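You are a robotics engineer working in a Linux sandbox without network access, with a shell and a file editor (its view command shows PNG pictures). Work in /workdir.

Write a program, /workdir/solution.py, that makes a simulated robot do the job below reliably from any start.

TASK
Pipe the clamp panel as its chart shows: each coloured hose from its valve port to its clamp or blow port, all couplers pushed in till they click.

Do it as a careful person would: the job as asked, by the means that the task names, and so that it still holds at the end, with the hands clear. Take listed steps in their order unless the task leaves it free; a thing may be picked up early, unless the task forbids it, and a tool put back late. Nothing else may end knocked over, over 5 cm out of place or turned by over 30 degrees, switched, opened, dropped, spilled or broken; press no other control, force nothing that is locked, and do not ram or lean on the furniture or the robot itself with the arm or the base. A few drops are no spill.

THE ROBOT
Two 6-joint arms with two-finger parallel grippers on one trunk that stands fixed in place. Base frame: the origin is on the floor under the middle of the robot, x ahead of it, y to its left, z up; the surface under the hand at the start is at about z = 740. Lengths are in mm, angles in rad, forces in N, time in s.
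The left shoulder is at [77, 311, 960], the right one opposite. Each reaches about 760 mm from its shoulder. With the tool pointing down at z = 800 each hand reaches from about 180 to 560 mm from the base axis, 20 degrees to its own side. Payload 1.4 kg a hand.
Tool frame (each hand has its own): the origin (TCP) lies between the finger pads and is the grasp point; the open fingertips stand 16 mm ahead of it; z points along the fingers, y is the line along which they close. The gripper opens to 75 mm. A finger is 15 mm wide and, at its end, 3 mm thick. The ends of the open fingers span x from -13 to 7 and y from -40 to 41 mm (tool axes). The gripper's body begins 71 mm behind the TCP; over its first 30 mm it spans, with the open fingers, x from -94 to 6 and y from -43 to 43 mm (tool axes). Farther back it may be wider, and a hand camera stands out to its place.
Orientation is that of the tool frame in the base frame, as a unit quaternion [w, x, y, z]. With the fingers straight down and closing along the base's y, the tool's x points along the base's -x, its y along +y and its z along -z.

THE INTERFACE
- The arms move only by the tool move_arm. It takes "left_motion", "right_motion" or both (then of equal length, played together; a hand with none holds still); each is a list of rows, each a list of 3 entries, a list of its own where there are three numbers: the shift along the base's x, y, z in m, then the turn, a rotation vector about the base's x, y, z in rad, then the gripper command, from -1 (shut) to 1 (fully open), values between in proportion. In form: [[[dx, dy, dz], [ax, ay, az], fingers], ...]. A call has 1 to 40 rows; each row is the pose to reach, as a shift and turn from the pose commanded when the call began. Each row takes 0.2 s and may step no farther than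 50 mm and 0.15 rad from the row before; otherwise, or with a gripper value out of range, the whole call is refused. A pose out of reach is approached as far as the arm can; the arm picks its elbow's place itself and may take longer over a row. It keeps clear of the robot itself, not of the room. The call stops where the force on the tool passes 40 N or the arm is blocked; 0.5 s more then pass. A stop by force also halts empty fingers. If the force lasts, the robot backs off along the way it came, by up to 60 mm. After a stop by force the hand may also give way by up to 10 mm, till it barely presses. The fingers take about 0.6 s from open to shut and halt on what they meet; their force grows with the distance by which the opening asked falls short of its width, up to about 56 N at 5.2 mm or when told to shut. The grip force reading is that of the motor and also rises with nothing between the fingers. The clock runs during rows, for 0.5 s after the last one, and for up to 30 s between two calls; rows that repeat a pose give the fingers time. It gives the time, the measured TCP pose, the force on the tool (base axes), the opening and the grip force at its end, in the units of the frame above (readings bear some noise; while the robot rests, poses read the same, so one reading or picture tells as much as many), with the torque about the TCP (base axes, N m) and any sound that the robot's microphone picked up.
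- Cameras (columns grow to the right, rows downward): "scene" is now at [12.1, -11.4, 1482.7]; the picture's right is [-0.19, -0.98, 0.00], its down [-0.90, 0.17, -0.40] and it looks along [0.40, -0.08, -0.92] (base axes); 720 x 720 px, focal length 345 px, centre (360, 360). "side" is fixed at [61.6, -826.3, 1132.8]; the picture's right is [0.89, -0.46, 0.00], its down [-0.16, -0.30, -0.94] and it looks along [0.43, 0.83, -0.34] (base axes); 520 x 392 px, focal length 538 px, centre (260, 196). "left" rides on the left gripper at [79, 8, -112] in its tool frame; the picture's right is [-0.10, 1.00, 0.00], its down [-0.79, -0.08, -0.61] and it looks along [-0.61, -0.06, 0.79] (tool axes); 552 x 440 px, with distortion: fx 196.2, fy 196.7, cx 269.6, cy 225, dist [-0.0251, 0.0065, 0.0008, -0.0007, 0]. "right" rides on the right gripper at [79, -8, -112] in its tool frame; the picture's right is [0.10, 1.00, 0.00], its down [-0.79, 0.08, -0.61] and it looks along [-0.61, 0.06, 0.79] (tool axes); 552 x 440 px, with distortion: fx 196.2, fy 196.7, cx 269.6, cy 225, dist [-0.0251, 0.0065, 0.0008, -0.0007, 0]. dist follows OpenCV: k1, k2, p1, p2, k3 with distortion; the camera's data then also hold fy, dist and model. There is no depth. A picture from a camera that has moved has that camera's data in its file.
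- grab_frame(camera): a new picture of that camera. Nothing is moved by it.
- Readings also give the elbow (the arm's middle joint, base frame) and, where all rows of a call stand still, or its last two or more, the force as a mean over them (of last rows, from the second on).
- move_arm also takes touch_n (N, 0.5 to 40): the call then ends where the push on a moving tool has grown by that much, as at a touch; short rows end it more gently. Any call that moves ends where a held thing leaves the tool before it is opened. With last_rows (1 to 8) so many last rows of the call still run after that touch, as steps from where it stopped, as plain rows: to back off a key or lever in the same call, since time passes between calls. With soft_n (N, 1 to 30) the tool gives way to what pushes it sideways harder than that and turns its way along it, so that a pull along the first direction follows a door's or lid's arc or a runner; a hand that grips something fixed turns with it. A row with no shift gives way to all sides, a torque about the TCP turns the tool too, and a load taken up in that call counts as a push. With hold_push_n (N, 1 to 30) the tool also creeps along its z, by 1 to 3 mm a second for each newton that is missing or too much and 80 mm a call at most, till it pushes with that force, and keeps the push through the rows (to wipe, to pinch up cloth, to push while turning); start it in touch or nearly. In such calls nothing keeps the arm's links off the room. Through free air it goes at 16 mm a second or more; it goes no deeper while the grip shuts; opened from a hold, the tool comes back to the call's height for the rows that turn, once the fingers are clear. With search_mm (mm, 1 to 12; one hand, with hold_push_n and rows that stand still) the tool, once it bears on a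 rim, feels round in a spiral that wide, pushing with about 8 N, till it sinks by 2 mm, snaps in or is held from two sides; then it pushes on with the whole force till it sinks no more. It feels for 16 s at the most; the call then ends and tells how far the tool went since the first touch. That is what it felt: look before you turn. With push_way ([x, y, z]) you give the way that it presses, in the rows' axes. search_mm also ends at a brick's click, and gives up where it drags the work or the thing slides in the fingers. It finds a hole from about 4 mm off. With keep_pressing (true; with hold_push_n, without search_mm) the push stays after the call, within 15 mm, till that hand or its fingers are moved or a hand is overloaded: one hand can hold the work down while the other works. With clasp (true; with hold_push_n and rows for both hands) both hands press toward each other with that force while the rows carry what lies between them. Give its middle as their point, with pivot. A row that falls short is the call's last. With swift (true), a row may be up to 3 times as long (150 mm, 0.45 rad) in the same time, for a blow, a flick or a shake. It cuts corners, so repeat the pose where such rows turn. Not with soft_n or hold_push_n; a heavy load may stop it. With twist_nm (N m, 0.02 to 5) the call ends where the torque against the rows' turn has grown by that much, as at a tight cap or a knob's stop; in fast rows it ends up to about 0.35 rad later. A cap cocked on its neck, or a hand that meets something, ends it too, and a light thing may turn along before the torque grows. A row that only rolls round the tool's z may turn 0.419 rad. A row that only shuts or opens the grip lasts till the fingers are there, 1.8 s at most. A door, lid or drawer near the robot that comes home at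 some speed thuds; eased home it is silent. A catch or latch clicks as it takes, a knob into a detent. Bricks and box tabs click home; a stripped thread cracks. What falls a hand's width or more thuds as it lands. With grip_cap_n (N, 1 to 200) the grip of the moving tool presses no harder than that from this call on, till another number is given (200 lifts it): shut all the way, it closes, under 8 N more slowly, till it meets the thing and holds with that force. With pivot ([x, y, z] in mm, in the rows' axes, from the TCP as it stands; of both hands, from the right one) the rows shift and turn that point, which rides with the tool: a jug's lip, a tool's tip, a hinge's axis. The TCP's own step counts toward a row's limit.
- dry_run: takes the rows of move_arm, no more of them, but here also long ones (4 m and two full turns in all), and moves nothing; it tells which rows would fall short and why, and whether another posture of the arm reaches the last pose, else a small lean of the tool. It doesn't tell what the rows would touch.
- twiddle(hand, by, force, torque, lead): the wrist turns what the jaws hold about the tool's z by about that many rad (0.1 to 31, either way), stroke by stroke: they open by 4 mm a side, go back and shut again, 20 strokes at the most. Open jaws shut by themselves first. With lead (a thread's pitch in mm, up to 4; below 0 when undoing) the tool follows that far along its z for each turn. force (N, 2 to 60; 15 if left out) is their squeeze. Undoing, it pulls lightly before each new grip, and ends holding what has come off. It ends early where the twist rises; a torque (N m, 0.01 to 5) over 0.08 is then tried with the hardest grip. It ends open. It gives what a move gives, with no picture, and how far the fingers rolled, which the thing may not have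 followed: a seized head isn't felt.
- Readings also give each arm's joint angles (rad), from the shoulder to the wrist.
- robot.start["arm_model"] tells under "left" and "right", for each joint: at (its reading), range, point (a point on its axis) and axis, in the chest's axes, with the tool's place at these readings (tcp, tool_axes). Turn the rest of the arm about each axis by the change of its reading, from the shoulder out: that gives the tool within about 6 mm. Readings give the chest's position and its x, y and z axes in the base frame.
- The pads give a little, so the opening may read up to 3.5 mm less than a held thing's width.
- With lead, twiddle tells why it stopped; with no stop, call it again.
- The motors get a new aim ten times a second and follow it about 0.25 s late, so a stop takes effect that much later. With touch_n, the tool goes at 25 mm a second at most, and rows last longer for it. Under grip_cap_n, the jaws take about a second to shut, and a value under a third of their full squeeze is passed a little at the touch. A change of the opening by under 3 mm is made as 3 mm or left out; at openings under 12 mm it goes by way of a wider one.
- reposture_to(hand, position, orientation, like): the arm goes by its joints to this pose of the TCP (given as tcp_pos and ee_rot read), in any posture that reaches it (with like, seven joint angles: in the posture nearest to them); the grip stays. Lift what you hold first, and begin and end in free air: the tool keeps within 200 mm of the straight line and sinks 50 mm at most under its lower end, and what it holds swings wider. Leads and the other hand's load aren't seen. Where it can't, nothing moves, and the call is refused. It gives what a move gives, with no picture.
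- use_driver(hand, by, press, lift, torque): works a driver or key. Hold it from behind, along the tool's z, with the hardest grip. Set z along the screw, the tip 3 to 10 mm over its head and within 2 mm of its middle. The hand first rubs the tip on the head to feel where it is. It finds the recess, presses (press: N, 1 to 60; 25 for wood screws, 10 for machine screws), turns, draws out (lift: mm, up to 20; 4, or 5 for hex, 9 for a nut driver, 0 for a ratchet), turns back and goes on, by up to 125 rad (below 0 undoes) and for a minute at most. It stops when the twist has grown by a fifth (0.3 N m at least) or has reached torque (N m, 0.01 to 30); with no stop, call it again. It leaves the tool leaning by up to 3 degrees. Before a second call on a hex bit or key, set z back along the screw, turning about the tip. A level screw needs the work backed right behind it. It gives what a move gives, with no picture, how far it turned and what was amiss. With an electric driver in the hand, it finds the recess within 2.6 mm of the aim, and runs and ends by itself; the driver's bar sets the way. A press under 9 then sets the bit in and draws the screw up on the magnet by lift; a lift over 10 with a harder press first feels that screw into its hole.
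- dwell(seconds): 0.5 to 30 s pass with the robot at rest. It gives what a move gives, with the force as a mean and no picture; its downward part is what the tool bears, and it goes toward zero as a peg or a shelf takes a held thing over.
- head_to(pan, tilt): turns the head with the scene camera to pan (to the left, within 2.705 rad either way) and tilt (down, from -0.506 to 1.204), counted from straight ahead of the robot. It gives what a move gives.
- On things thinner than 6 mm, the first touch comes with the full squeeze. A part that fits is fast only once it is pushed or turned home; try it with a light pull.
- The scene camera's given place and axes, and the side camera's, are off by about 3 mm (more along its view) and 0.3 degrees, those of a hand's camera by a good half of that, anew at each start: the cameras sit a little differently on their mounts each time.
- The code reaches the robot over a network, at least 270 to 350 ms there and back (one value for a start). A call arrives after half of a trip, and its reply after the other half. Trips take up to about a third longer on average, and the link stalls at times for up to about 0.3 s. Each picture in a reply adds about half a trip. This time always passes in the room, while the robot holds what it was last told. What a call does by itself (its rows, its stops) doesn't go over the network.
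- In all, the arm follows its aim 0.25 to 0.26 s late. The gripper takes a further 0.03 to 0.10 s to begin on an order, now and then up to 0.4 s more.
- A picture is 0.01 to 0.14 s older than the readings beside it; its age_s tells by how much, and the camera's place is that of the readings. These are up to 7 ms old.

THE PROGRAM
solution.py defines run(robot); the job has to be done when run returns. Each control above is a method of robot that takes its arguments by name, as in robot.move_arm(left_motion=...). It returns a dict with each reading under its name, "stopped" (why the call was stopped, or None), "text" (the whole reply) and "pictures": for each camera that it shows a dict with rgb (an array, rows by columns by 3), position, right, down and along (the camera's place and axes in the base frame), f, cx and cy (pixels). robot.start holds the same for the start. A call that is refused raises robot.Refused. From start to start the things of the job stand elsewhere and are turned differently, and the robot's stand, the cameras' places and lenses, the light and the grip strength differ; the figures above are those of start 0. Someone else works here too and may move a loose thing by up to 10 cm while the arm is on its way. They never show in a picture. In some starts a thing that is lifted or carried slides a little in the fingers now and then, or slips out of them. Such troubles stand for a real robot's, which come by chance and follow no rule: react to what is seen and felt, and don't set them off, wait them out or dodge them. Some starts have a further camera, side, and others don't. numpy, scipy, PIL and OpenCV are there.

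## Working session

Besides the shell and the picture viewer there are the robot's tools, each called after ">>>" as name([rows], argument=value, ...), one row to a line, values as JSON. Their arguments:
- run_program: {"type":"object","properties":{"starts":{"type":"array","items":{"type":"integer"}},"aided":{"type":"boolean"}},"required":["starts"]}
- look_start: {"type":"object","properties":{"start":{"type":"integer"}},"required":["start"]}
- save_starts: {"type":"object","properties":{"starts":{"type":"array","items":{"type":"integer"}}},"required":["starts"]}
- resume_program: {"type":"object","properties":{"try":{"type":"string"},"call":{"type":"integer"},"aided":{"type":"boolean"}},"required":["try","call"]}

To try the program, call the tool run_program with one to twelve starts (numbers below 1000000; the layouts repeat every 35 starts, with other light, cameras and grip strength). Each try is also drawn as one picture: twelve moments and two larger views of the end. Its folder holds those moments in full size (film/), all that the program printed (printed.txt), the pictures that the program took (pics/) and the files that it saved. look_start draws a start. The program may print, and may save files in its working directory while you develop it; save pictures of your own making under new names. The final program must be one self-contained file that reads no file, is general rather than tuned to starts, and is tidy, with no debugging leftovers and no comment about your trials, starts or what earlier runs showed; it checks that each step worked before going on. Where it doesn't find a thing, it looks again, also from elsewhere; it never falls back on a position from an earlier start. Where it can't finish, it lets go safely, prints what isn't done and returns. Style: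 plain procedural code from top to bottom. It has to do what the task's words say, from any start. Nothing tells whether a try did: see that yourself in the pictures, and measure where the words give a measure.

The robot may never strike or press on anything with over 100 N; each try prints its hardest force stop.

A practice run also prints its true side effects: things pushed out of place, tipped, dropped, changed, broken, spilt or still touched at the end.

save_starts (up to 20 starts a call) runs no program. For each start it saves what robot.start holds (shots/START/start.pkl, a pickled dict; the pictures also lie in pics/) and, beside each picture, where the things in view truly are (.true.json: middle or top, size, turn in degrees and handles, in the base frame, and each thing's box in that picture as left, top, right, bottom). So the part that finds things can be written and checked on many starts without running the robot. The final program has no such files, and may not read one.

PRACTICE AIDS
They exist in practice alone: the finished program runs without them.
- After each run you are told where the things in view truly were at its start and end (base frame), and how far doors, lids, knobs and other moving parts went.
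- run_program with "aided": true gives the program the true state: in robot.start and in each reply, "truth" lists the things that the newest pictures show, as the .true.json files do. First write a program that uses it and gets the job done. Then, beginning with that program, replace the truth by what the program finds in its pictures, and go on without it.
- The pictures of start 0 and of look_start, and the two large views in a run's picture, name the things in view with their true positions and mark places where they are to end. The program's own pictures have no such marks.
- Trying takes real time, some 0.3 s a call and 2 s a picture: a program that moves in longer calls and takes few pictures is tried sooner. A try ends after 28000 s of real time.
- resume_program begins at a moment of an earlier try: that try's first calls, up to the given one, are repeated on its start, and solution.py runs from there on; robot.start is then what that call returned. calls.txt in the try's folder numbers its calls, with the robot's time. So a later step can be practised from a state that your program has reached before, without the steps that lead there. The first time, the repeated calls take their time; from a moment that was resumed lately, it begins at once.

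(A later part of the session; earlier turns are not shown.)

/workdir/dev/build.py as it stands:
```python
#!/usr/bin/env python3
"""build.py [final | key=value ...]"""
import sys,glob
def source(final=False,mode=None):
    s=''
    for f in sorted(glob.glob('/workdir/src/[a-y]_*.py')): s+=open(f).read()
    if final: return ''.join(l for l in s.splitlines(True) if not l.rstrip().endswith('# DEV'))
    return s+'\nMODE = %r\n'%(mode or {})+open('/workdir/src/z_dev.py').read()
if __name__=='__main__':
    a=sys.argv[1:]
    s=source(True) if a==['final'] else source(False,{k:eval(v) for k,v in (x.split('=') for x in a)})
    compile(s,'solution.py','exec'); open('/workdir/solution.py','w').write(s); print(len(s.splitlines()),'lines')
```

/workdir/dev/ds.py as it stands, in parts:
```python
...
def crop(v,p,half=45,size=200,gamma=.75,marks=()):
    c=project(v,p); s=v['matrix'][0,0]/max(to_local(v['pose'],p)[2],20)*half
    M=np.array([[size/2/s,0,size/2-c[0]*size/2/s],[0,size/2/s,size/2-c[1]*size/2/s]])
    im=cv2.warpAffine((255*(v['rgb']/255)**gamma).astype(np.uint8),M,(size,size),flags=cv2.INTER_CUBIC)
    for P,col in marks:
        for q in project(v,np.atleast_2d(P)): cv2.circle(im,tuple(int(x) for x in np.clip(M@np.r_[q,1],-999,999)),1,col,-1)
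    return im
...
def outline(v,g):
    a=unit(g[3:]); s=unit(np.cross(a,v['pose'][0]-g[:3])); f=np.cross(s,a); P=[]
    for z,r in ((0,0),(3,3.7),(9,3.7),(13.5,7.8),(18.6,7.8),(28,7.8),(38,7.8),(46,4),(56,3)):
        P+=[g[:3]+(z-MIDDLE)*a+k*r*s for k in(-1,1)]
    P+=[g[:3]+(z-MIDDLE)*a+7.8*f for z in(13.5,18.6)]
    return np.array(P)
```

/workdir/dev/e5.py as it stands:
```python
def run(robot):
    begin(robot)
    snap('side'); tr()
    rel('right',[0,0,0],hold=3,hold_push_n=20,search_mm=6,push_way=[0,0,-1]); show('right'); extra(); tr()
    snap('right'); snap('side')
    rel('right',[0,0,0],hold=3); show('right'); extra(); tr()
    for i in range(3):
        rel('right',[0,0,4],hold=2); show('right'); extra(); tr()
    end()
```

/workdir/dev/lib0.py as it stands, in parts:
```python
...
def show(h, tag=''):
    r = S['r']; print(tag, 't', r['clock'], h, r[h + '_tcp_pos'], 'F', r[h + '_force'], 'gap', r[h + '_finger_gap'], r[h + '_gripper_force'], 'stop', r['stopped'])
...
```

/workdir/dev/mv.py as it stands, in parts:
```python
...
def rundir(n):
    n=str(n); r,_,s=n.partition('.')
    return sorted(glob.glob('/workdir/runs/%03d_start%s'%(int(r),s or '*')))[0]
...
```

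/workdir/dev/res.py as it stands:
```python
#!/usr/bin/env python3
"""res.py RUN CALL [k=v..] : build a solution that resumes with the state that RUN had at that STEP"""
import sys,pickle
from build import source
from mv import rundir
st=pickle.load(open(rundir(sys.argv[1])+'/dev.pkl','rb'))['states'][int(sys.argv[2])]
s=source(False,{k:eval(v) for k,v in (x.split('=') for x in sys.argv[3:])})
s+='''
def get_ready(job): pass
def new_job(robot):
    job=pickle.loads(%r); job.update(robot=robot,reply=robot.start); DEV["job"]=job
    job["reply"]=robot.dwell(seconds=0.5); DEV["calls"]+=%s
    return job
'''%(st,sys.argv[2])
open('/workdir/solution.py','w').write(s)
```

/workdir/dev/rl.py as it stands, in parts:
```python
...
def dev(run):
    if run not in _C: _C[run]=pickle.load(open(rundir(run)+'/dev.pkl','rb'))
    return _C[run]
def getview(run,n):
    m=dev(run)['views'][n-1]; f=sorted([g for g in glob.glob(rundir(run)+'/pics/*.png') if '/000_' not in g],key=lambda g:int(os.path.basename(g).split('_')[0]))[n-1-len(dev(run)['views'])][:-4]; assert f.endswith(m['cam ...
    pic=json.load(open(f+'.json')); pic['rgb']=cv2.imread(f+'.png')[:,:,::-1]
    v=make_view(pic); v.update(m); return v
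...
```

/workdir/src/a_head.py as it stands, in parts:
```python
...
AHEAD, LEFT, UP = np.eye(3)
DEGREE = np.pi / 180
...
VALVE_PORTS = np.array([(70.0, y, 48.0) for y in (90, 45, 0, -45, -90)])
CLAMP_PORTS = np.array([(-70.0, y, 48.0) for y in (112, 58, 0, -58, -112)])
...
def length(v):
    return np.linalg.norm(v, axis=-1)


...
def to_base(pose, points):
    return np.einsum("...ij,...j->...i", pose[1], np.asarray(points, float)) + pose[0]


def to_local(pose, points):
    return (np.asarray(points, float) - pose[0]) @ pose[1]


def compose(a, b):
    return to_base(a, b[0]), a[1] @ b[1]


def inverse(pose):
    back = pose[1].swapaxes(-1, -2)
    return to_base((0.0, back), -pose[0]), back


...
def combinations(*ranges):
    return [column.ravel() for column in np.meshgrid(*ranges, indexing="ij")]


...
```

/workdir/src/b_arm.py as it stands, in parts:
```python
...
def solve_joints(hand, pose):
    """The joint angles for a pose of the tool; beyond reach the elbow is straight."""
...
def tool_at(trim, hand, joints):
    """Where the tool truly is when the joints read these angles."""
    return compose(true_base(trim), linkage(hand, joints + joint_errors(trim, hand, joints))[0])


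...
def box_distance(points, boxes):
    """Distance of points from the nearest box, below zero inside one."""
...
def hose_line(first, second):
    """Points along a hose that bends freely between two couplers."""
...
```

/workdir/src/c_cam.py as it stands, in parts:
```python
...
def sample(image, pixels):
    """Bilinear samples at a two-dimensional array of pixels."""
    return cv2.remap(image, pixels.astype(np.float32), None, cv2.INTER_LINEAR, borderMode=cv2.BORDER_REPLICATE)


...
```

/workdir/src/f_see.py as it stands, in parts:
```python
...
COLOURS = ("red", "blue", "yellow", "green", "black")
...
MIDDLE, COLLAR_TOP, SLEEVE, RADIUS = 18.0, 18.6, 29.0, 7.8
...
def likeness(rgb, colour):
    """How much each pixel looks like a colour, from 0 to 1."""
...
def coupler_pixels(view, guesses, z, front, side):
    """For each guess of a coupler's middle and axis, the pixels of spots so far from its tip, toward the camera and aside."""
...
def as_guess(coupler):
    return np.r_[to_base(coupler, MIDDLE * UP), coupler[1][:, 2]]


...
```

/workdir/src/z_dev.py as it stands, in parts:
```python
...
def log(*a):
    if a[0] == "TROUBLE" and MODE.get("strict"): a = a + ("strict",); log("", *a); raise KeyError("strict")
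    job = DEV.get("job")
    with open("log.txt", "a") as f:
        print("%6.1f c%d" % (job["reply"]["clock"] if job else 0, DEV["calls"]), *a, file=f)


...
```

>>> resume_program(try="050_start22", call=419, aided=true)

```text
start 22: the program ran to its end; ended at 1010 s after 17 calls; force stops 0; side effects: air hose black b is still touched; picture: runs/051_start22/film.png
truly, at the start (base frame, mm): red air hose middle [471.0, -309.0, 746.0]; red coupler middle [598.0, -251.0, 748.0], turned 115.0 degrees; red coupler middle [349.0, -378.0, 748.0], turned 118.0 degrees; blue air hose middle [381.0, 169.0, 745.0]; blue coupler middle [519.0, 148.0, 748.0], turned -97.0 degrees; blue coupler middle [241.0, 181.0, 748.0], turned -97.0 degrees; yellow air hose middle [366.0, -234.0, 745.0]; yellow coupler middle [506.0, -231.0, 748.0], turned -92.0 degrees; yellow coupler middle [225.0, -239.0, 748.0], turned -84.0 degrees; green air hose middle [414.0, 308.0, 745.0]; green coupler middle [554.0, 313.0, 748.0], turned -86.0 degrees; green coupler middle [275.0, 294.0, 748.0], turned -86.0 degrees; black air hose middle [337.0, 232.0, 745.0]; black coupler middle [477.0, 233.0, 748.0], turned -88.0 degrees; black coupler middle [197.0, 223.0, 748.0], turned -88.0 degrees; geared spindle middle [252.0, -535.0, 780.0], turned -90.0 degrees
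truly, at the end (base frame, mm): red air hose middle [471.0, -309.0, 746.0]; red coupler middle [598.0, -251.0, 748.0], turned 115.0 degrees; red coupler middle [349.0, -378.0, 748.0], turned 118.0 degrees; blue air hose middle [347.0, 39.0, 862.0]; blue coupler middle [420.0, 35.0, 794.0], turned -132.0 degrees; blue coupler middle [280.0, 48.0, 794.0], turned 141.0 degrees; yellow air hose middle [351.0, -5.0, 863.0]; yellow coupler middle [280.0, -10.0, 794.0], turned 6.0 degrees; yellow coupler middle [420.0, -10.0, 794.0], turned 26.0 degrees; green air hose middle [349.0, -52.0, 858.0]; green coupler middle [420.0, -55.0, 794.0], turned -67.0 degrees; green coupler middle [280.0, -68.0, 794.0], turned -25.0 degrees; black air hose middle [350.0, -98.0, 866.0]; black coupler middle [420.0, -100.0, 794.0], turned -64.0 degrees; black coupler middle [279.0, -123.0, 818.0], turned 68.0 degrees; black knurled nut middle [290.0, -455.0, 748.0], turned -90.0 degrees
^^^^^^^^^^^^^^^^^^^^
  File "solution.py", line 1775, in g
    if MODE.get("stop") == f.__name__: raise KeyError("stop")
                                       ^^^^^^^^^^^^^^^^^^^^^^
KeyError: 'stop'

plugged {'red': 0, 'blue': 2, 'yellow': 2, 'green': 2, 'black': 1} clock 1009.3
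```

```bash
cd /workdir/dev; ./lg 051 | cut -c1-190
```

```text
 985.6 c420 STEP black 1 (([ 70., -90.,  34.]), ([ 0.,  0., 10.])) (([ -55., -248.,    6.]), ([9., 3., 2.]))
 985.6 c420    inhand at step right [ -52. -246.   -0.] tilt me 62 true 80 turn None centre [-0.3  0.1 -1. ] gap 14.4 F [-1.8, -1.1, 1.1]
 985.6 c420 bring_second_end right black
 985.6 c420 second 90.0 [0.]
 987.1 c421    inhand  right [ -53. -246.   23.] tilt me 62 true 80 turn None centre [ 0.8  0.7 -1.5] gap 14.4 F [0.6, 0.5, -1.5]
 988.7 c422    inhand  right [ -53. -247.   61.] tilt me 62 true 81 turn None centre [ 0.9  0.6 -1.5] gap 14.4 F [1.4, 0.1, -2.7]
 990.2 c423    inhand  right [ -52. -247.   73.] tilt me 62 true 81 turn None centre [ 0.1  0.1 -1. ] gap 14.4 F [0.5, -0.7, -1.5]
 991.7 c424    inhand  right [ -54. -239.   71.] tilt me 58 true 77 turn None centre [ 0.4 -0.1 -1.1] gap 14.4 F [-1.8, -1.9, -1.4]
 993.1 c425    inhand  right [ -54. -225.   69.] tilt me 52 true 70 turn None centre [ 0.1 -0.1 -0.8] gap 14.4 F [2.9, -1.1, -0.6]
 994.6 c426    inhand  right [ -54. -209.   67.] tilt me 45 true 63 turn None centre [ 0.3 -0.2 -1.6] gap 14.4 F [3.0, -0.7, -0.4]
 996.1 c427    inhand  right [ -53. -196.   66.] tilt me 39 true 57 turn None centre [-0.2  1.1 -1.6] gap 14.4 F [1.0, -0.7, 0.0]
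 997.6 c428    inhand  right [ -55. -181.   67.] tilt me 32 true 50 turn None centre [-0.5  0.7 -2.2] gap 14.4 F [4.7, -1.2, -1.0]
 999.1 c429    inhand  right [ -56. -166.   68.] tilt me 26 true 43 turn None centre [-0.4  0.6 -1.6] gap 14.4 F [-1.2, -1.6, -0.2]
1000.6 c430    inhand  right [ -60. -152.   71.] tilt me 19 true 37 turn None centre [-0.8  0.7 -1.8] gap 14.4 F [0.2, -0.4, -1.8]
1002.1 c431    inhand  right [ -62. -138.   74.] tilt me 12 true 30 turn None centre [-0.3 -0.3 -2. ] gap 14.4 F [2.6, -1.9, 0.3]
1003.6 c432    inhand  right [ -67. -124.   79.] tilt me 5 true 24 turn None centre [-0.  -0.2 -1.3] gap 14.4 F [3.4, -0.3, -0.4]
1005.1 c433    inhand  right [ -70. -114.   82.] tilt me 1 true 21 turn None centre [ 0.2  0.3 -1.5] gap 14.4 F [2.4, 0.2, -0.5]
1006.3 c434    inhand  right [ -70. -114.   82.] tilt me 1 true 21 turn None centre [-0.   0.3 -1.5] gap 14.4 F [1.9, 0.8, 0.0]
1007.8 c435    inhand  right [ -71. -113.   66.] tilt me 0 true 20 turn None centre [ 0.1  0.8 -2. ] gap 14.4 F [3.3, -0.3, -1.9]
1009.3 c436    inhand  right [ -70. -113.   60.] tilt me 0 true 20 turn None centre [-0.4  0.5 -1.9] gap 14.4 F [0.2, -0.6, 0.9]
1009.3 c436 plug right black
1009.3 c436 Traceback (most recent call last):
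KeyError: 'stop'
```

```bash
cd /workdir/dev; cat > t_h6.py <<'E'
from ds import *
R=['31.65','31.43','31.41','32','35.41','35.65','48','49']+['50.%d'%k for k in (1,8,30,31,13,22)]
out=[]
for r in R:
    prev=None; D=dev(r)
    for c in D['cases']:
        if c['kind']=='held' and prev is not None and prev['kind']=='free' and c['true'] is not None and c['plugged'][c['colour']]==1:
            g,t=c['guess'],c['true']; h=compose(inverse(c['tool']),g)
            call=D['views'][prev['views'][-1]-1]['call']
            ks=[k for k in sorted(D['states']) if k>call]
            job=pickle.loads(D['states'][ks[0]]); hand=c['hand']
            tool=tool_at(job['trim'],hand,solve_joints(hand,job['aim'][hand])); end=compose(tool,h)
            line=to_local(tool,hose_line(c['ends'][c['colour']][0],end))[::-1]
            d=box_distance(line,[((-94,-43,-200),(6,43,-71))])
            k=d.argmin()
            out.append((d.min(),'%s/%s p%+.0f tilt %.0f span %.0f at %s'%(r,c['colour'][:3],np.degrees(t[1][:,2]@g[1])[0],np.degrees(np.arccos(end[1][2,2])),length((end[0]-c['ends'][c['colour']][0][0])[:2]),line[k].round())))
        prev=c
for d,s in sorted(out): print('%.0f'%d,s)
E
python3 t_h6.py
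```

```text
Traceback (most recent call last):
  File "/workdir/dev/t_h6.py", line 11, in <module>
    job=pickle.loads(D['states'][ks[0]]); hand=c['hand']
                                 ~~^^^
IndexError: list index out of range
```

```bash
cd /workdir/dev; sed -i 's/            job=pickle.loads/            if not ks or ks[0]>call+6: prev=c; continue\n            job=pickle.loads/' t_h6.py; python3 t_h6.py
```

```text
3 50.22/yel p+10 tilt 47 span 210 at [-88.   2. -68.]
4 48/gre p+11 tilt 28 span 160 at [-59. -47. -71.]
5 50.30/yel p+9 tilt 45 span 206 at [-99.   4. -73.]
5 50.13/yel p+10 tilt 45 span 207 at [-89.   2. -66.]
5 50.1/yel p+10 tilt 45 span 207 at [-99.   3. -72.]
6 50.22/bla p+19 tilt 62 span 197 at [-80.  48. -68.]
6 50.1/red p+24 tilt 63 span 204 at [-74. -49. -69.]
6 50.31/yel p+4 tilt 44 span 207 at [-100.    2.  -70.]
11 50.8/yel p+5 tilt 38 span 195 at [-103.    0.  -64.]
16 49/red p+14 tilt 49 span 208 at [-95. -33. -55.]
18 50.13/red p+19 tilt 48 span 210 at [-95. -33. -53.]
22 48/bla p+1 tilt 24 span 187 at [-96. -30. -49.]
22 50.8/gre p+3 tilt 39 span 167 at [-97. -34. -49.]
23 50.31/bla p+10 tilt 2 span 115 at [-91. -21. -48.]
28 50.1/gre p+1 tilt 21 span 174 at [-98. -31. -44.]
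29 49/bla p-1 tilt 24 span 188 at [-95.  -0. -42.]
30 50.30/red p+0 tilt 29 span 202 at [-105.    0.  -43.]
30 50.13/bla p-0 tilt 21 span 184 at [-92. -15. -41.]
30 50.30/bla p-2 tilt 22 span 178 at [-94. -14. -41.]
30 48/red p-0 tilt 17 span 180 at [-96.  33. -41.]
32 50.31/bla p+10 tilt 9 span 136 at [-86. -29. -39.]
32 50.22/gre p+1 tilt 20 span 181 at [-93. -14. -39.]
33 50.30/gre p-1 tilt 21 span 187 at [-94.  -3. -38.]
33 50.13/gre p+0 tilt 19 span 178 at [-93. -11. -38.]
34 50.31/gre p+0 tilt 20 span 184 at [-92. -15. -37.]
37 50.22/red p+0 tilt 17 span 184 at [-93.  12. -34.]
42 50.13/blu p-0 tilt 16 span 182 at [-91. -19. -29.]
42 50.30/blu p+1 tilt 16 span 179 at [-79. -16. -29.]
42 50.8/bla p+1 tilt 13 span 178 at [-82.  -6. -29.]
43 50.1/blu p+1 tilt 14 span 178 at [-78. -19. -28.]
44 50.22/blu p-0 tilt 14 span 178 at [-80. -12. -27.]
44 50.31/blu p-0 tilt 12 span 172 at [-79. -18. -27.]
47 50.8/blu p+1 tilt 11 span 184 at [-69.  -7. -24.]
48 50.1/bla p-1 tilt 42 span 150 at [-64. -19. -23.]
```

```bash
cd /workdir/dev; ./lr 050.8 48 112 150; echo; ./lr 050.8 184 202 150
```

```text
c48 case free [19 20] [41 48] moved [0.3 0.8 -0. ][0 1] ERR [0.8 -2.2 2. ][0 0]
c52 grip 14.4 51.3 [0.1 -0.8 34. ] [23.4 0. 21.6] [-0.2 1. -0.1]
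c59 hold_up right blue
c65 hanging blue [90 86 -83] [55 96 135]
c65 case hang [21 22 23] 0 moved [90.8 84.9 48.9][16 0] ERR [-2.2 1.6 0.2][0 2]
c65 bring_first_end right blue
c66 first [18. 63.2 79.9] 0.0 0.762996482849121
c69 plug right blue
c72 case held [24 25] [28 0] 1 0 moved [-0.4 0.8 1. ][0 0] ERR [5.4 0.4 0.6][-1 -1]
c75 case held [26 27] [30 5] 1 0 moved [0.1 -0.1 0. ][0 0] ERR [5.4 0.5 0.5][-1 -1]
c78 case held [28 29] [26 23] 1 1 moved [3.6 -0.2 -0.1][0 0] ERR [1.7 0.6 0.7][-1 -1]
c81 case held [30 31] [31 24] 1 1 moved [1.3 -0.3 -0.3][0 0] ERR [0.5 0.1 -0.3][-1 0]
c83 push 1 0 reached 3.0 [-0.6 0.5] true [1 -0 -2] 1 F [-3.2 -4.9 2.3]
c84 push 8 0 reached 6.6 [-3.5 0.6] true [0 0 -4] 1 F [0.0 0.2 20.9]
c85 push 14 0 reached 17.0 [-8.6 -3.6] true [0 0 -7] 2 F [3.2 -0.4 26.8]
c86 push 18 0 reached 19.4 [-9.8 -4.6] true [0 0 -8] 2 F [7.7 4.0 36.0]
c90 case held [32 33] [26 22] 1 1 moved [-1. 0.4 0. ][0 0] ERR [0.1 1. -0.1][-1 -1]
c93 case held [34 35] [30 22] 1 1 moved [0.3 -0.3 -0.1][-1 1] ERR [0.7 -0.5 0.3][-1 0]
c98 case held [36 37] [36 23] 1 1 moved [0.6 -0.8 0.3][-1 0] ERR [0. 0.2 0.2][0 -1]
c101 push 1 0 reached 3.3 [-1.4 -1. ] true [-1.4 -0.8 -2. ] 1 F [-5.0 -5.4 4.2]
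c102 push 8 0 reached 9.8 [-4.6 -1.9] true [-2.4 -0.8 -8. ] 2 F [-1.3 -0.6 14.3]
c103 push 14 0 reached 17.3 [-8.5 -5.5] true [-2.4 -0.8 -10. ] 2 F [-2.9 -3.4 25.3]
c104 push 18 0 reached 21.6 [-10.8 -6.5] true [-1.4 -0.8 -10. ] 3 F [-1.3 -3.3 30.6]
c105 push 21 0 reached 22.1 [-11.6 -7.1] true [-1.4 -0.8 -11. ] 3 F [1.0 2.1 33.7]
c106 ! None row 3 right hand: the force on the tool passed its limit at 47 N 
c106 TROUBLE row 3 right hand: the force on the tool passed its limit at 47 N 
c108 STEP blue 0 [70 46 37] [0 -0 10] [115 202 -0] [4 -2 9]
c108 hold_up right blue
c109 ! None row 4 right hand: the force on the tool passed its limit at 40 N 
c109 TROUBLE row 4 right hand: the force on the tool passed its limit at 40 N 
c110 lay_down right blue

c184 plug right blue
c187 case held [56 57] [45 8] 1 1 moved [-0.2 0.5 1.6][0 0] ERR [0.7 0.1 -0. ][1 0]
c190 case held [58 59] [43 8] 1 1 moved [0.3 -0.2 0.7][0 0] ERR [0.5 0. 0. ][1 0]
c194 push 1 0 reached 1.4 [-0.4 -1. ] true [1 -1 -2] 0 F [1.0 1.1 2.0]
c195 push 8 0 reached 8.9 [-2.1 -1.5] true [0 0 -8] 0 F [0.8 2.0 9.1]
c196 ! snap None
c196 push 14 0 reached 15.6 [-4. -3.9] true [0 0 -14] 0 F [0.1 1.0 15.6]
c202 STEP yellow 0 [155 -189 8] [-10 -0 0] [-165 -198 8] [10 0 0]
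c202 pick_up yellow
```

```bash
cd /workdir/dev; cat > t_seat.py <<'E'
from ds import *
ims=[]
for r in ['50.1','50.30','50.13','50.22']:
    D=dev(r); L=open(rundir(r)+'/log.txt').read().split('\n')
    call=int([l for l in L if 'seated' in l][0].split()[1][1:])
    ns=[v['n'] for v in D['views'] if v['call']<=call][-3:]
    vs=[getview(r,n) for n in ns]; job=D['state']
    ports=[to_base(job['panel'],p) for p in (VALVE_PORTS,CLAMP_PORTS)]
    z,a=combinations((24,29,34),(-25,0,25))
    for k,col in enumerate(COLOURS):
        o=[]
        for P in ports:
            g=np.r_[P[k]+(MIDDLE-13.7)*UP,UP][None]
            o.append([int(100*sample(likeness(v['rgb'],col),coupler_pixels(v,g,z,RADIUS*np.cos(a*DEGREE),RADIUS*np.sin(a*DEGREE))).mean()) for v in vs])
        print(r,col,o)
    if r in('50.1','50.13'): ims+=[crop(v,job['panel'][0]+50*UP,150,520) for v in vs]
show(ims,3)
E
python3 t_seat.py
```

```text
50.1 red [[99, 99, 52], [98, 79, 19]]
50.1 blue [[98, 82, 100], [98, 0, 100]]
50.1 yellow [[98, 99, 100], [98, 99, 100]]
50.1 green [[95, 82, 38], [81, 92, 98]]
50.1 black [[95, 32, 99], [91, 46, 98]]
50.30 red [[100, 99, 38], [95, 84, 2]]
50.30 blue [[89, 81, 100], [76, 55, 91]]
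50.30 yellow [[99, 72, 100], [100, 100, 100]]
50.30 green [[96, 86, 3], [53, 77, 99]]
50.30 black [[70, 64, 97], [76, 0, 97]]
50.13 red [[99, 91, 68], [98, 65, 11]]
50.13 blue [[99, 80, 100], [87, 74, 100]]
50.13 yellow [[98, 68, 100], [97, 90, 100]]
50.13 green [[92, 89, 14], [83, 90, 100]]
50.13 black [[96, 53, 99], [80, 68, 95]]
50.22 red [[99, 94, 72], [100, 86, 29]]
50.22 blue [[98, 85, 100], [94, 0, 100]]
50.22 yellow [[96, 80, 100], [99, 98, 100]]
50.22 green [[90, 96, 99], [75, 96, 69]]
50.22 black [[81, 70, 99], [67, 89, 99]]
```

View /workdir/view/a.png

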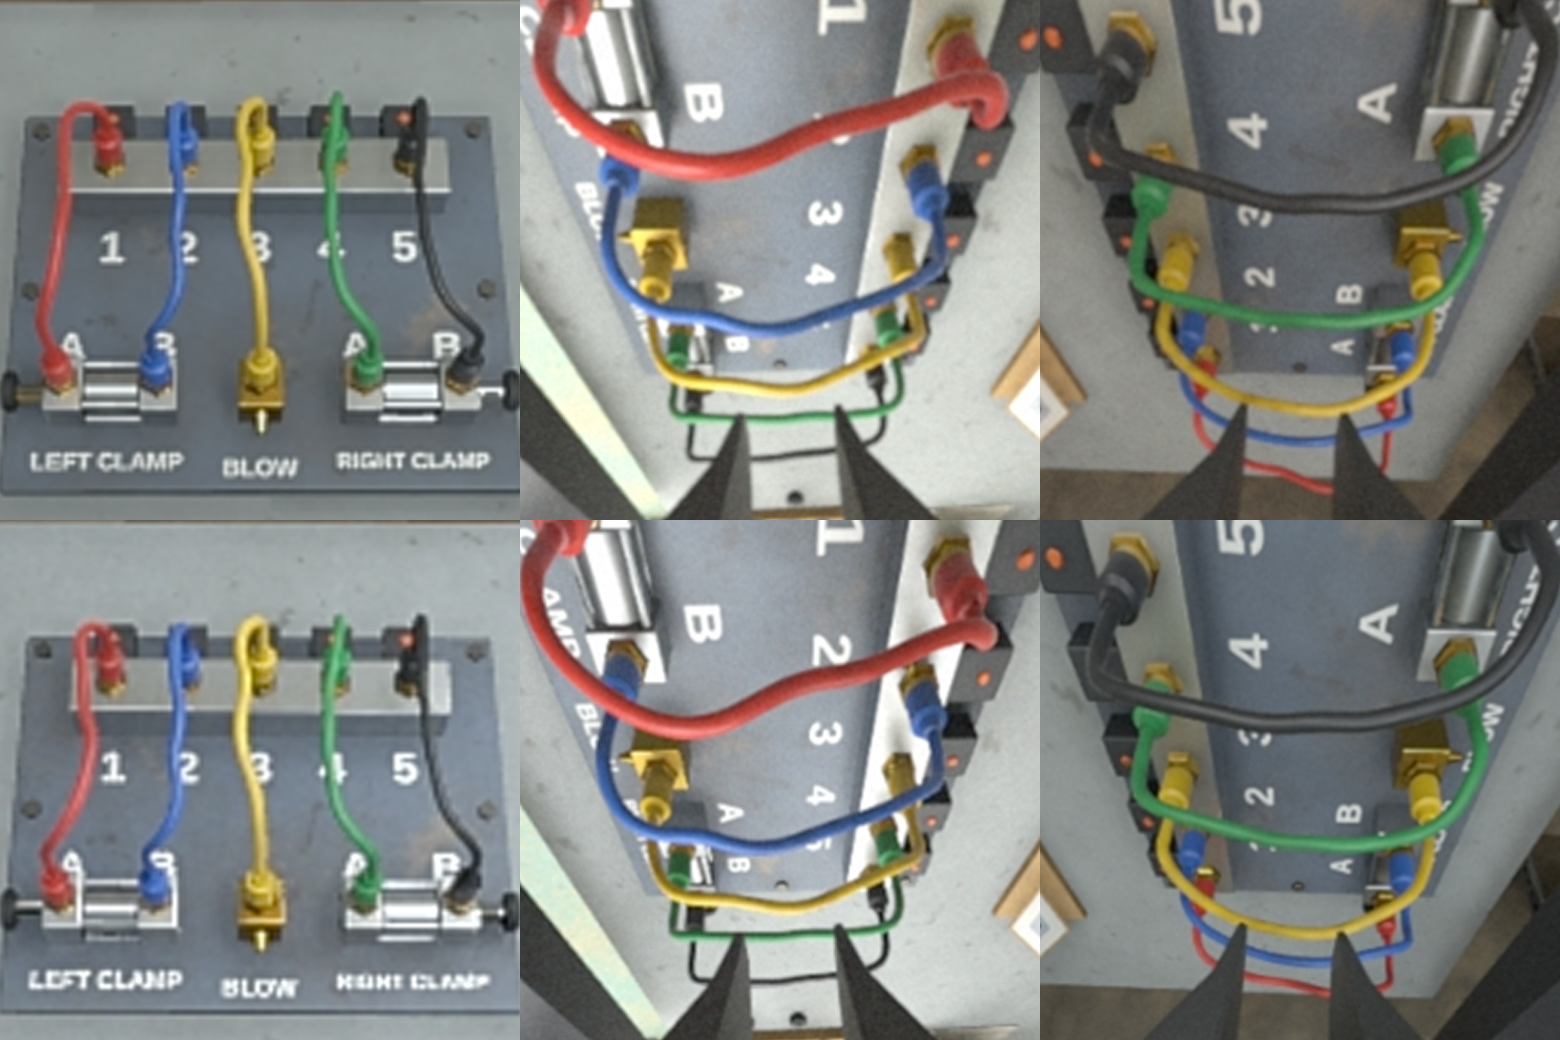

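```bash
cd /workdir/dev; ./lr 050.31 422 560 130 | grep -v "found\|true \[\["
```

```text
c422 STEP black 1 [70 -90 34] [0 0 10] [7 -93 8] [-3 0 10]
c422 swing_out right black
c425 arch [288.2 -53.2 859.5] [-176. 168. -34] [71 40] 48.0 [44]
c429 grip hose 5.5 17.8 [70 -90 34] [0 0 10] [7 -92 8] [-3 -0 9]
c437 arch [303.8 -94.9 848.3] [-144. -157. -58] [86 66] 63.0 [42]
c441 grip hose 5.5 17.1 [70 -90 34] [0 0 10] [10 -156 0] [-3 2 9]
c449 arch [305.4 -99.5 844.8] [-141. -158. -62] [87 86] 74.0 [46]
c454 take right black
c456 case free [126] [3] moved [0. 0. 0][0 0] ERR [-2.5 -1.3 11.6][-17 2]
c456 TROUBLE the black coupler isn't where it was seen
c459 STEP black 1 [70 -90 34] [0 0 10] [-3 -155 0] [-1 1 10]
c459 swing_out right black
c462 arch [305.7 -100.2 841.8] [-140. -150. -68] [87 89] 73.0 [47]
c466 grip hose 5.1 13.3 [70 -90 34] [0 0 10] [1 -159 0] [-2 1 10]
c474 arch [319. -115.7 847.8] [-126. -149. -48] [85 98] 84.0 [62]
c479 take right black
c481 case free [134] [33] moved [2.3 2. 4. ][-3 2] ERR [-2.5 1.9 3.4][4 -2]
c483 case free [134 135] [33 47] moved [-0.5 1.8 1.8][0 0] ERR [-1.9 0.4 1.5][3 -2]
c487 grip 14.8 59.4 [1.6 -0.9 33.2] [18.9 0. 28.2] [0. 1. -0]
c487 bring_second_end right black
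c487 second 106.0 [0]
c490 plug right black
c493 case held [136 137] [35 3] 1 0 moved [1. -0.3 3.9][0 1] ERR [-1.2 -0.4 -0.3][10 0]
c496 case held [138 139] [34 20] 1 1 moved [4.4 -0.4 -0.4][0 1] ERR [-5.5 0.2 0.3][10 -1]
c502 case held [140 141] [34 17] 1 1 moved [1.3 -0.1 0.5][0 0] ERR [-6.6 0.5 -0.5][10 -1]
c506 push 1 0 reached -0.4 [-1.1 0.9] true [1 -2 0] 10 F [0.3 -7.7 15.7]
c507 push 8 0 reached 2.7 [-4.2 -2.4] true [1 -2 0] 10 F [0.3 -11.5 30.8]
c508 ! None row 4 right hand: the force on the tool passed its limit at 46 N 
c508 TROUBLE row 4 right hand: the force on the tool passed its limit at 46 N 
c510 STEP black 1 [70 -90 34] [0 0 10] [-72 -115 48] [0 2 10]
c510 bring_second_end right black
c510 second 106.0 [0]
c513 plug right black
c516 case held [142 143] [35 2] 1 0 moved [-0.5 0.4 -1.1][0 0] ERR [-7.2 0.4 0.3][11 -2]
c519 case held [144 145] [35 17] 1 1 moved [0.3 -0.2 0.4][0 -1] ERR [-7.2 0.7 -0.2][11 -1]
c525 case held [146 147] [34 17] 1 1 moved [-0.2 0.5 0.2][0 -1] ERR [-6.9 0.1 -0.8][11 0]
c531 case held [148 149] [32 18] 1 1 moved [2.1 0.6 0.1][0 0] ERR [-8. -0.3 -0.5][10 1]
c536 push 1 0 reached 0.3 [-0. -1.4] true [3 -6 0] 10 F [-1.1 -7.4 16.0]
c537 push 8 0 reached 1.9 [-2. -3.6] true [3 -6 0] 10 F [0.5 -10.5 29.0]
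c541 case held [150 151] [34 16] 1 1 moved [-0.8 -0.9 -0.1][0 0] ERR [-8.6 1.3 -0.7][11 -2]
c544 case held [152 153] [34 4] 1 0 moved [-0.3 0.3 -0.4][0 1] ERR [-8.3 1. -0.2][11 -3]
c550 case held [154 155] [29 6] 1 1 moved [9.7 2.5 -3.8][0 0] ERR [-17.1 -2.1 4.6][11 -1]
c556 case held [156 157] [34 0] 1 0 moved [1.2 -1.8 2.2][0 0] ERR [-18.9 -0.5 2.3][11 -2]
```

```bash
cd /workdir/dev; ./lr 050.1 398 460 130 | grep -v "found\|true \[\["; ./lr 050.30 416 452 130
```

```text
c398 grip 14.5 52.5 [0.6 0.2 32. ] [23.4 0. 21.6] [0.3 1. 0. ]
c405 hold_up right black
c411 hanging black [25 113 -75] [12 96 95] [50 4 18] [16 0 112]
c411 case hang [114 115 116] 0 moved [24.9 114.8 56.4][6 15] ERR [0.9 0.5 1.5][-4 -1]
c411 bring_first_end right black
c412 first [102. 179.9 -114.9] 0.0 1.0850000000000002
c415 plug right black
c418 case held [117 118] [41 3] 1 0 moved [-0.3 0.4 0.6][0 1] ERR [0.3 -0.7 -0.1][0 -1]
c421 case held [119 120] [41 13] 1 1 moved [-0.7 -0.2 -0.1][0 1] ERR [1.1 -0.5 -0.1][0 -2]
c424 case held [121 122] [39 14] 1 1 moved [-1.1 -0.2 0.8][8 1] ERR [2.1 -0.1 -0.8][-9 -3]
c429 case held [123 124] [38 18] 1 1 moved [-2.2 0.2 -0.6][8 0] ERR [5.8 0.4 1. ][-16 -3]
c433 case held [125 126] [33 21] 1 1 moved [-0.4 -0.6 -0.2][0 0] ERR [5.6 1.5 1. ][-17 -4]
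c436 push 1 0 reached 0.5 [-0.4 0.9] true [0 0 -1] 17 F [1.5 -0.9 1.0]
c437 push 8 0 reached 1.8 [-0.6 0.6] true [0 0 -1] 18 F [-2.7 -1.2 12.3]
c441 case held [127 128] [35 19] 1 1 moved [-0.5 0.7 0.2][0 0] ERR [5.3 0.7 0.4][-16 -4]
c444 case held [129 130] [37 1] 1 0 moved [0.1 0.1 -0.6][0 0] ERR [5.2 0.7 1. ][-16 -4]
c448 case held [131 132] [38 1] 1 0 moved [0.3 -0.2 -0.6][0 0] ERR [5.5 0.1 2. ][-17 -2]
c451 push 1 0 reached 2.0 [-0.4 0.5] true [1 0 -1] 17 F [-2.5 0.4 2.8]
c452 push 8 0 reached 2.9 [-0.4 -0.2] true [1 0 -1] 18 F [2.0 -2.7 12.4]
c453 push 14 0 reached 3.1 [-1.2 -0.4] true [1 -1 -1] 19 F [-0.7 -3.7 23.4]
c454 push 18 0 reached 4.5 [-3.1 -0.8] true [1 -1 -1] 19 F [-1.4 -3.1 30.8]
c455 push 21 0 reached 5.3 [-4.3 -1.1] true [1 -1 -1] 19 F [-1.0 -4.6 30.8]
c456 ! None row 7 right hand: the force on the tool passed its limit at 42 N 
c456 TROUBLE row 7 right hand: the force on the tool passed its limit at 42 N 
c458 STEP black 0 [68 -81 52] [2 -3 9] [-66 -163 0] [0 0 10]
c458 hold_up right black
c416 grip 14.8 50.0 [-0.4 0.3 31.9] [18.9 0. 28.2] [0.3 0.9 -0.4]
c416 bring_second_end right black
c416 second 102.0 [0.4]
c419 plug right black
c422 case held [119 120] [32 7] 1 1 moved [-2.5 -0.2 0.9][0 1] ERR [2.1 0.3 0.3][-2 -1]
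c426 case held [121 122] [34 11] 1 1 moved [-0.3 0.4 -0.4][0 0] ERR [2. 0.6 0.6][-2 -1]
c428 push 1 0 reached 1.3 [-1. 0.8] true [-1 2 -1] 2 F [2.2 -5.3 9.8]
c429 push 8 0 reached 2.6 [-3.6 -1. ] true [-0 2 -1] 2 F [1.9 -9.3 26.2]
c430 ! None row 5 right hand: the force on the tool passed its limit at 46 N 
c430 TROUBLE row 5 right hand: the force on the tool passed its limit at 46 N 
c432 STEP black 1 [70 -90 34] [-0 0 10] [-71 -110 47] [0 -0 10]
c432 bring_second_end right black
c432 second 102.0 [0.4]
c435 plug right black
c438 case held [123 124] [34 12] 1 1 moved [0.5 -0.3 0.1][0 0] ERR [1.5 -0.4 -0. ][-1 1]
c442 case held [125 126] [34 11] 1 1 moved [0.6 -0.3 0.3][0 0] ERR [0.7 0.3 -0. ][-1 0]
c445 push 1 0 reached 2.9 [0.1 0.4] true [0 0 -3] 1 F [-0.7 -0.8 0.2]
c446 push 8 0 reached 6.7 [1. -1.7] true [0 0 -8] 1 F [-2.1 2.6 6.7]
c447 push 14 0 reached 8.2 [1. -2.5] true [0 0 -11] 1 F [-1.6 1.1 12.2]
c448 ! snap None
c448 push 18 0 reached 10.4 [0.2 -2. ] true [0 0 -14] 1 F [-2.9 -0.1 19.1]
```

```bash
cd /workdir/dev; cat > t_v2.py <<'E'
from ds import *
ims=[]
for a in sys.argv[1:]:
    run,i=a.split(':'); D=dev(run)
    for c in D['cases']:
        if c['views'][0] in ids(i):
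            v=getview(run,c['views'][-1]); P=to_base(c['true'],18*UP)
            im=crop(v,P,40,380,0.6,marks=[(outline(v,as_guess(c['true'])),(0,255,0)),(outline(v,as_guess(c['got'])),(255,0,255))]); ims.append(im)
            print(run,c['views'],to_local(c['got'],v['pose'][0]).round(),c['scores']*100)
show(ims,4)
E
python3 t_v2.py 50.31:136,138,140,144 50.1:119,121,123 50.30:119,121,125 50.22:115,117
```

```text
50.31 [136, 137] [180.  65. 201.] [35.4  3. ]
50.31 [138, 139] [229.  21. 128.] [34.3 20.7]
50.31 [140, 141] [233.  23. 137.] [34.9 17.5]
50.31 [144, 145] [253.  43. 129.] [35.  17.7]
50.1 [119, 120] [ 148. -145.  124.] [41.5 13.6]
50.1 [121, 122] [ 123. -144.  151.] [39.2 14.1]
50.1 [123, 124] [ 126. -142.  153.] [38.5 18.9]
50.30 [119, 120] [220.  52. 209.] [32.7  7.9]
50.30 [121, 122] [217.  56. 217.] [34.4 11.5]
50.30 [125, 126] [236.  60. 185.] [34.1 11.7]
50.22 [115, 116] [ 15. 174. 122.] [42.9 24.2]
50.22 [117, 118] [ 46. 174. 115.] [47.  29.4]
```

View /workdir/view/a.png

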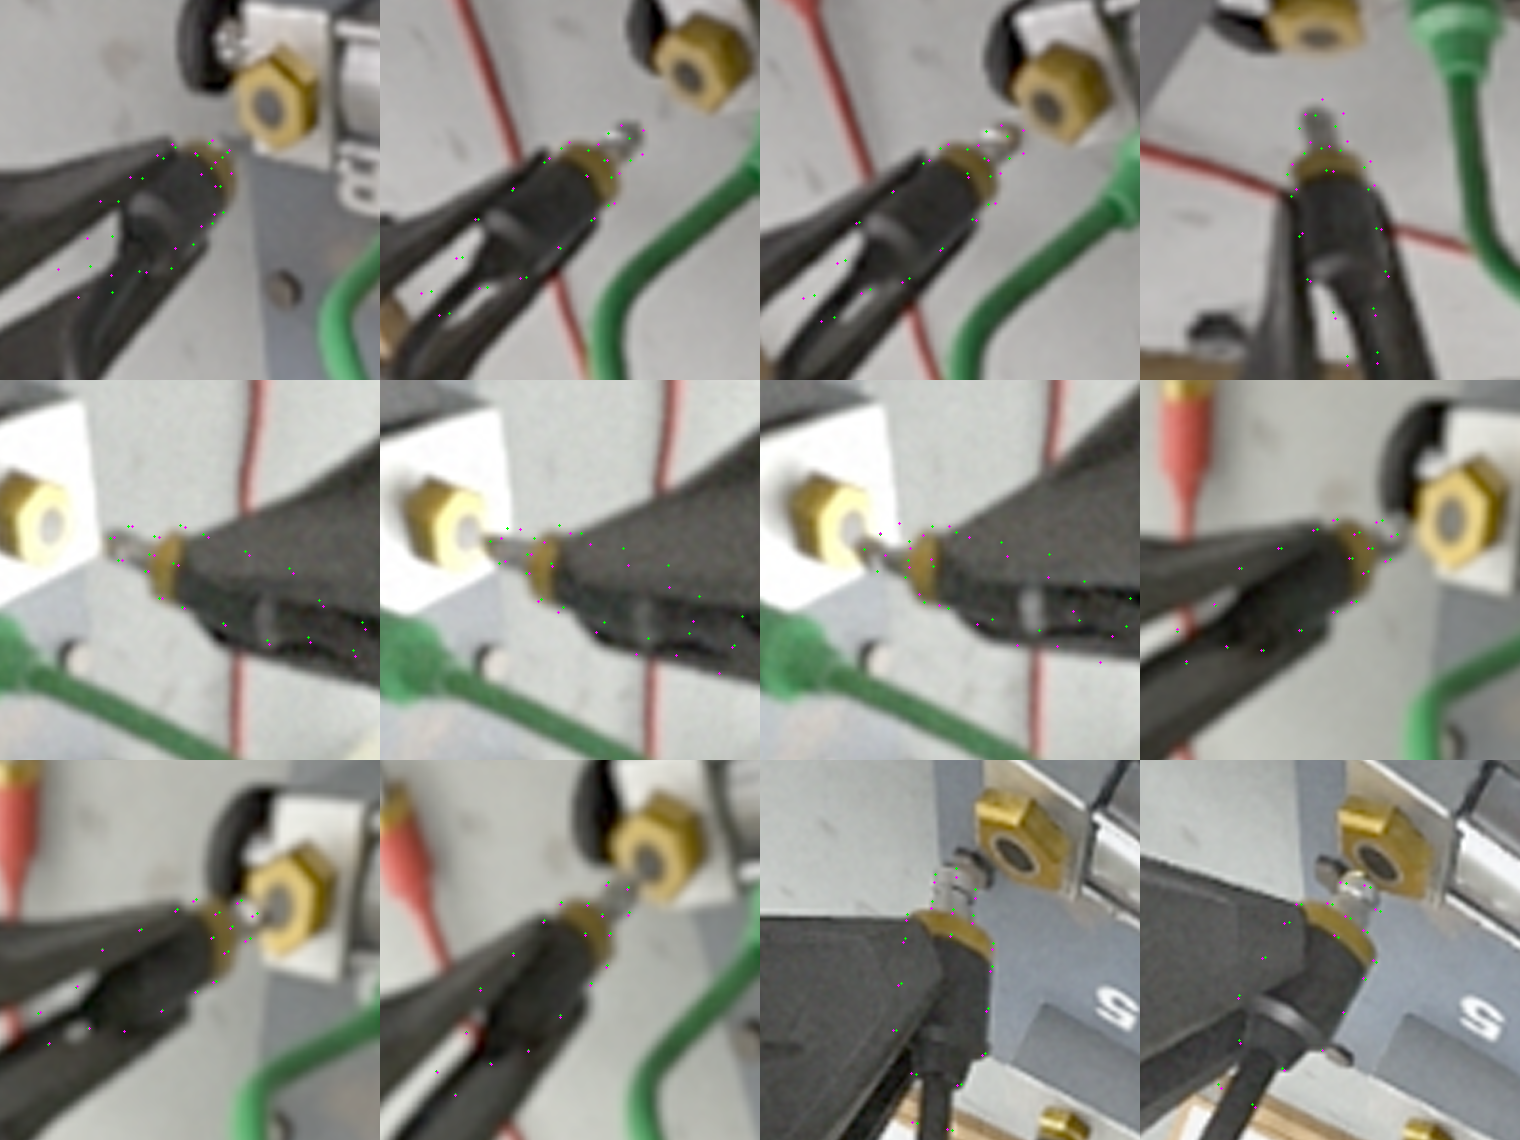

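```bash
cd /workdir/dev; grep -l "search_mm" *.py ../runs/*/calls.txt 2>/dev/null | head; ./lr 050.31 356 422 130 | grep -v "found\|true \[\[\|push\|case"; python3 res.py 050.31 487 inhand=3 'stop="plug"' && echo ok
```

```text
e5.py
c356 grip 14.4 59.0 [1.1 -0.2 31.1] [19.5 0. 27.8] [-0. 0. -1]
c357 hold_up left black
c363 hanging black [129 4 -93] [53 68 107] [-50 -40 -99] [104 0 0]
c363 hand_over left black
c363 take right black
c371 grip 13.3 58.7 [-0.4 0.4 31.5] [23.4 0. 21.6] [0.5 0.9 -0.1]
c373 TROUBLE the right hand has missed the black coupler
c375 STEP black 0 [164 -73 223] [-2 1 10] [50 -15 337] [0 0 10]
c375 hold_up left black
c380 hanging black [126 3 -98] [35 93 98] [-62 -48 -72] [109 0 0]
c380 hand_over left black
c380 take right black
c388 grip 14.4 59.1 [-0.4 1.2 31.8] [23.4 0. 21.6] [0.4 0.9 -0.1]
c395 hold_up right black
c401 hanging black [12 75 16] [73 0 119] [-51 90 -52] [112 0 0]
c401 bring_first_end right black
c402 first [110. -168.1 -115.3] 0.0 1.0950000000000002
c405 plug right black
c416 ! snap None
c422 STEP black 1 [70 -90 34] [0 0 10] [7 -93 8] [-3 0 10]
c422 swing_out right black
ok
```

```bash
cd /workdir/dev; ./lg 050.31 9000 | awk '$2~/^c/{n=substr($2,2)+0; if(n>=363&&n<=402) print}' | cut -c1-150; grep -n "search_mm" e5.py | head -3
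```

```text
 834.9 c363    hanging black (([129.,   4., -93.]), ([ 53.,  68., 107.], dtype=float32)) (([-50., -40., -99.]), ([104.,   0.,   0.], dtype=float32))
 834.9 c363    case hang [99, 100, 101] 0 moved [125.1   5.2  38.6][-14   2] ERR [-0.9  0.3  0.3][ 0 -1]
 834.9 c363 hand_over left black
 834.9 c363 take right black
 843.0 c365    case free [102] [39] moved [-0.7  1.3 -1.9][0 0] ERR [-0.3 -1.   2.2][ 0 -1]
 849.4 c367    case free [102, 103] [38 40] moved [ 0.1 -0.1  0.9][ 2 -3] ERR [-0.3 -0.9  1.4][-2  1]
 858.1 c371    grip 13.3 58.7 [-0.4  0.4 31.5] [23.4  0.  21.6] [ 0.5  0.9 -0.1]
 858.1 c371 let_go right
 862.4 c373 TROUBLE the right hand has missed the black coupler
 867.8 c375 STEP black 0 (([164., -73., 223.]), ([-2.,  1., 10.])) (([ 50., -15., 337.]), ([ 0.,  0., 10.]))
 867.8 c375 hold_up left black
 873.5 c379    look 105 left False None [0. 0. 0.] [0. 0. 0.]
 873.5 c380    hanging black (([126.,   3., -98.]), ([35., 93., 98.], dtype=float32)) (([-62., -48., -72.]), ([109.,   0.,   0.], dtype=float32))
 873.5 c380    case hang [104, 105, 106] 0 moved [122.7   4.7  34. ][-12   3] ERR [-0.6  0.9  1. ][1 2]
 873.5 c380 hand_over left black
 873.5 c380 take right black
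 881.8 c382    case free [107] [45] moved [-0.6  0.7 -0.8][0 0] ERR [0.1 0.2 1.8][1 2]
 888.3 c384    case free [107, 108] [42 41] moved [0.4 0.7 0.4][1 2] ERR [-0.5 -0.4  1.3][0 0]
 896.9 c388    grip 14.4 59.1 [-0.4  1.2 31.8] [23.4  0.  21.6] [ 0.4  0.9 -0.1]
 896.9 c388    az0 83.38130601057183
 900.2 c389    station [58.] [ 2. -2.  2.] [-3.  5.  0.]
 902.2 c390    station [58.] [ 9. -9. 10.] [-7.  4. -5.]
 904.9 c391    station [55.] [ 27. -28.  14.] [-19.   1. -19.]
 907.8 c392    station [35.6] [ 39. -44.  15.] [-30.  -6. -31.]
 912.2 c393    station [58.] [ 28. -26.  46.] [-29.  -9. -32.]
 912.2 c393 let_go left
 916.8 c395 hold_up right black
 923.4 c400    look 110 left False None [0. 0. 0.] [0. 0. 0.]
 923.4 c401    look 111 right False None [0. 0. 0.] [0. 0. 0.]
 923.4 c401    hanging black (([12., 75., 16.]), ([ 73.,   0., 119.], dtype=float32)) (([-51.,  90., -52.]), ([112.,   0.,   0.], dtype=float32))
 923.4 c401    case hang [109, 110, 111] 0 moved [ 12.3  75.  148.1][5 4] ERR [1.1 1.8 1.2][-1 -1]
 923.4 c401 bring_first_end right black
 930.0 c402 first [ 110.  -168.1 -115.3] 0.0 1.0950000000000002
4:    rel('right',[0,0,0],hold=3,hold_push_n=20,search_mm=6,push_way=[0,0,-1]); show('right'); extra(); tr()
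```

>>> resume_program(try="050_start31", call=487, aided=true)

```text
start 31: the program ran to its end; ended at 1165 s after 11 calls; force stops 0; side effects: air hose black b is still touched; air hose black is still touched; picture: runs/052_start31/film.png
truly, at the start (base frame, mm): red air hose middle [318.0, -257.0, 745.0]; red coupler middle [452.0, -298.0, 748.0], turned -108.0 degrees; red coupler middle [186.0, -209.0, 748.0], turned -108.0 degrees; blue air hose middle [388.0, 261.0, 745.0]; blue coupler middle [525.0, 290.0, 748.0], turned -77.0 degrees; blue coupler middle [252.0, 225.0, 748.0], turned -77.0 degrees; yellow air hose middle [375.0, -193.0, 745.0]; yellow coupler middle [513.0, -214.0, 748.0], turned -100.0 degrees; yellow coupler middle [237.0, -165.0, 748.0], turned -100.0 degrees; green air hose middle [377.0, 362.0, 745.0]; green coupler middle [516.0, 343.0, 748.0], turned -96.0 degrees; green coupler middle [237.0, 372.0, 748.0], turned -96.0 degrees; black air hose middle [342.0, 278.0, 748.0]; black coupler middle [477.0, 241.0, 748.0], turned -105.0 degrees; black coupler middle [205.0, 304.0, 748.0], turned -102.0 degrees; black knurled nut middle [240.0, -405.0, 748.0], turned -90.0 degrees
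truly, at the end (base frame, mm): red air hose middle [318.0, -257.0, 745.0]; red coupler middle [452.0, -298.0, 748.0], turned -108.0 degrees; red coupler middle [186.0, -209.0, 748.0], turned -108.0 degrees; blue air hose middle [293.0, 84.0, 859.0]; blue coupler middle [370.0, 85.0, 795.0], turned -143.0 degrees; blue coupler middle [230.0, 98.0, 794.0], turned 115.0 degrees; yellow air hose middle [297.0, 42.0, 862.0]; yellow coupler middle [230.0, 40.0, 794.0], turned 0.0 degrees; yellow coupler middle [370.0, 40.0, 794.0], turned 24.0 degrees; green air hose middle [295.0, -2.0, 858.0]; green coupler middle [370.0, -5.0, 794.0], turned -47.0 degrees; green coupler middle [230.0, -18.0, 795.0], turned -14.0 degrees; black air hose middle [301.0, -52.0, 874.0]; black coupler middle [370.0, -50.0, 794.0], turned 51.0 degrees; black coupler middle [229.0, -69.0, 823.0], turned -156.0 degrees; black knurled nut middle [240.0, -405.0, 748.0], turned -90.0 degrees
^^^^^^^^^^^^^^^^^^^^
  File "solution.py", line 1775, in g
    if MODE.get("stop") == f.__name__: raise KeyError("stop")
                                       ^^^^^^^^^^^^^^^^^^^^^^
KeyError: 'stop'

plugged {'red': 0, 'blue': 2, 'yellow': 2, 'green': 2, 'black': 1} clock 1164.6
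```

```bash
cd /workdir/dev; ./lg 052 | cut -c1-170 | head -8; python3 rl.py 50.31 103,105,106,108,109,110 3
```

```text
1150.3 c488 STEP black 1 (([ 70., -90.,  34.]), ([ 0.,  0., 10.])) (([  -5., -179.,    0.]), ([ 0.,  2., 10.]))
1150.3 c488    inhand at step right [  -6. -178.   -3.] tilt me 2 true 11 turn None centre [ 2.  -1.   3.1] gap 14.8 F [0.1, -0.9, 0.0]
1150.3 c488 bring_second_end right black
1150.3 c488 second 106.0 [0.]
1151.8 c489    inhand  right [  -5. -178.   13.] tilt me 2 true 11 turn None centre [ 3.2 -0.7  3. ] gap 14.8 F [1.1, 0.3, -3.5]
1153.3 c490    inhand  right [  -6. -177.   38.] tilt me 2 true 11 turn None centre [ 2.6 -0.4  3.2] gap 14.8 F [0.3, -0.6, -3.0]
1154.7 c491    inhand  right [  -6. -177.   63.] tilt me 2 true 11 turn None centre [ 2.9 -0.8  3.7] gap 14.8 F [-0.4, -1.1, -3.1]
1156.2 c492    inhand  right [  -7. -178.   72.] tilt me 2 true 11 turn None centre [ 2.9 -0.5  4. ] gap 14.8 F [0.7, -1.1, -2.5]
```

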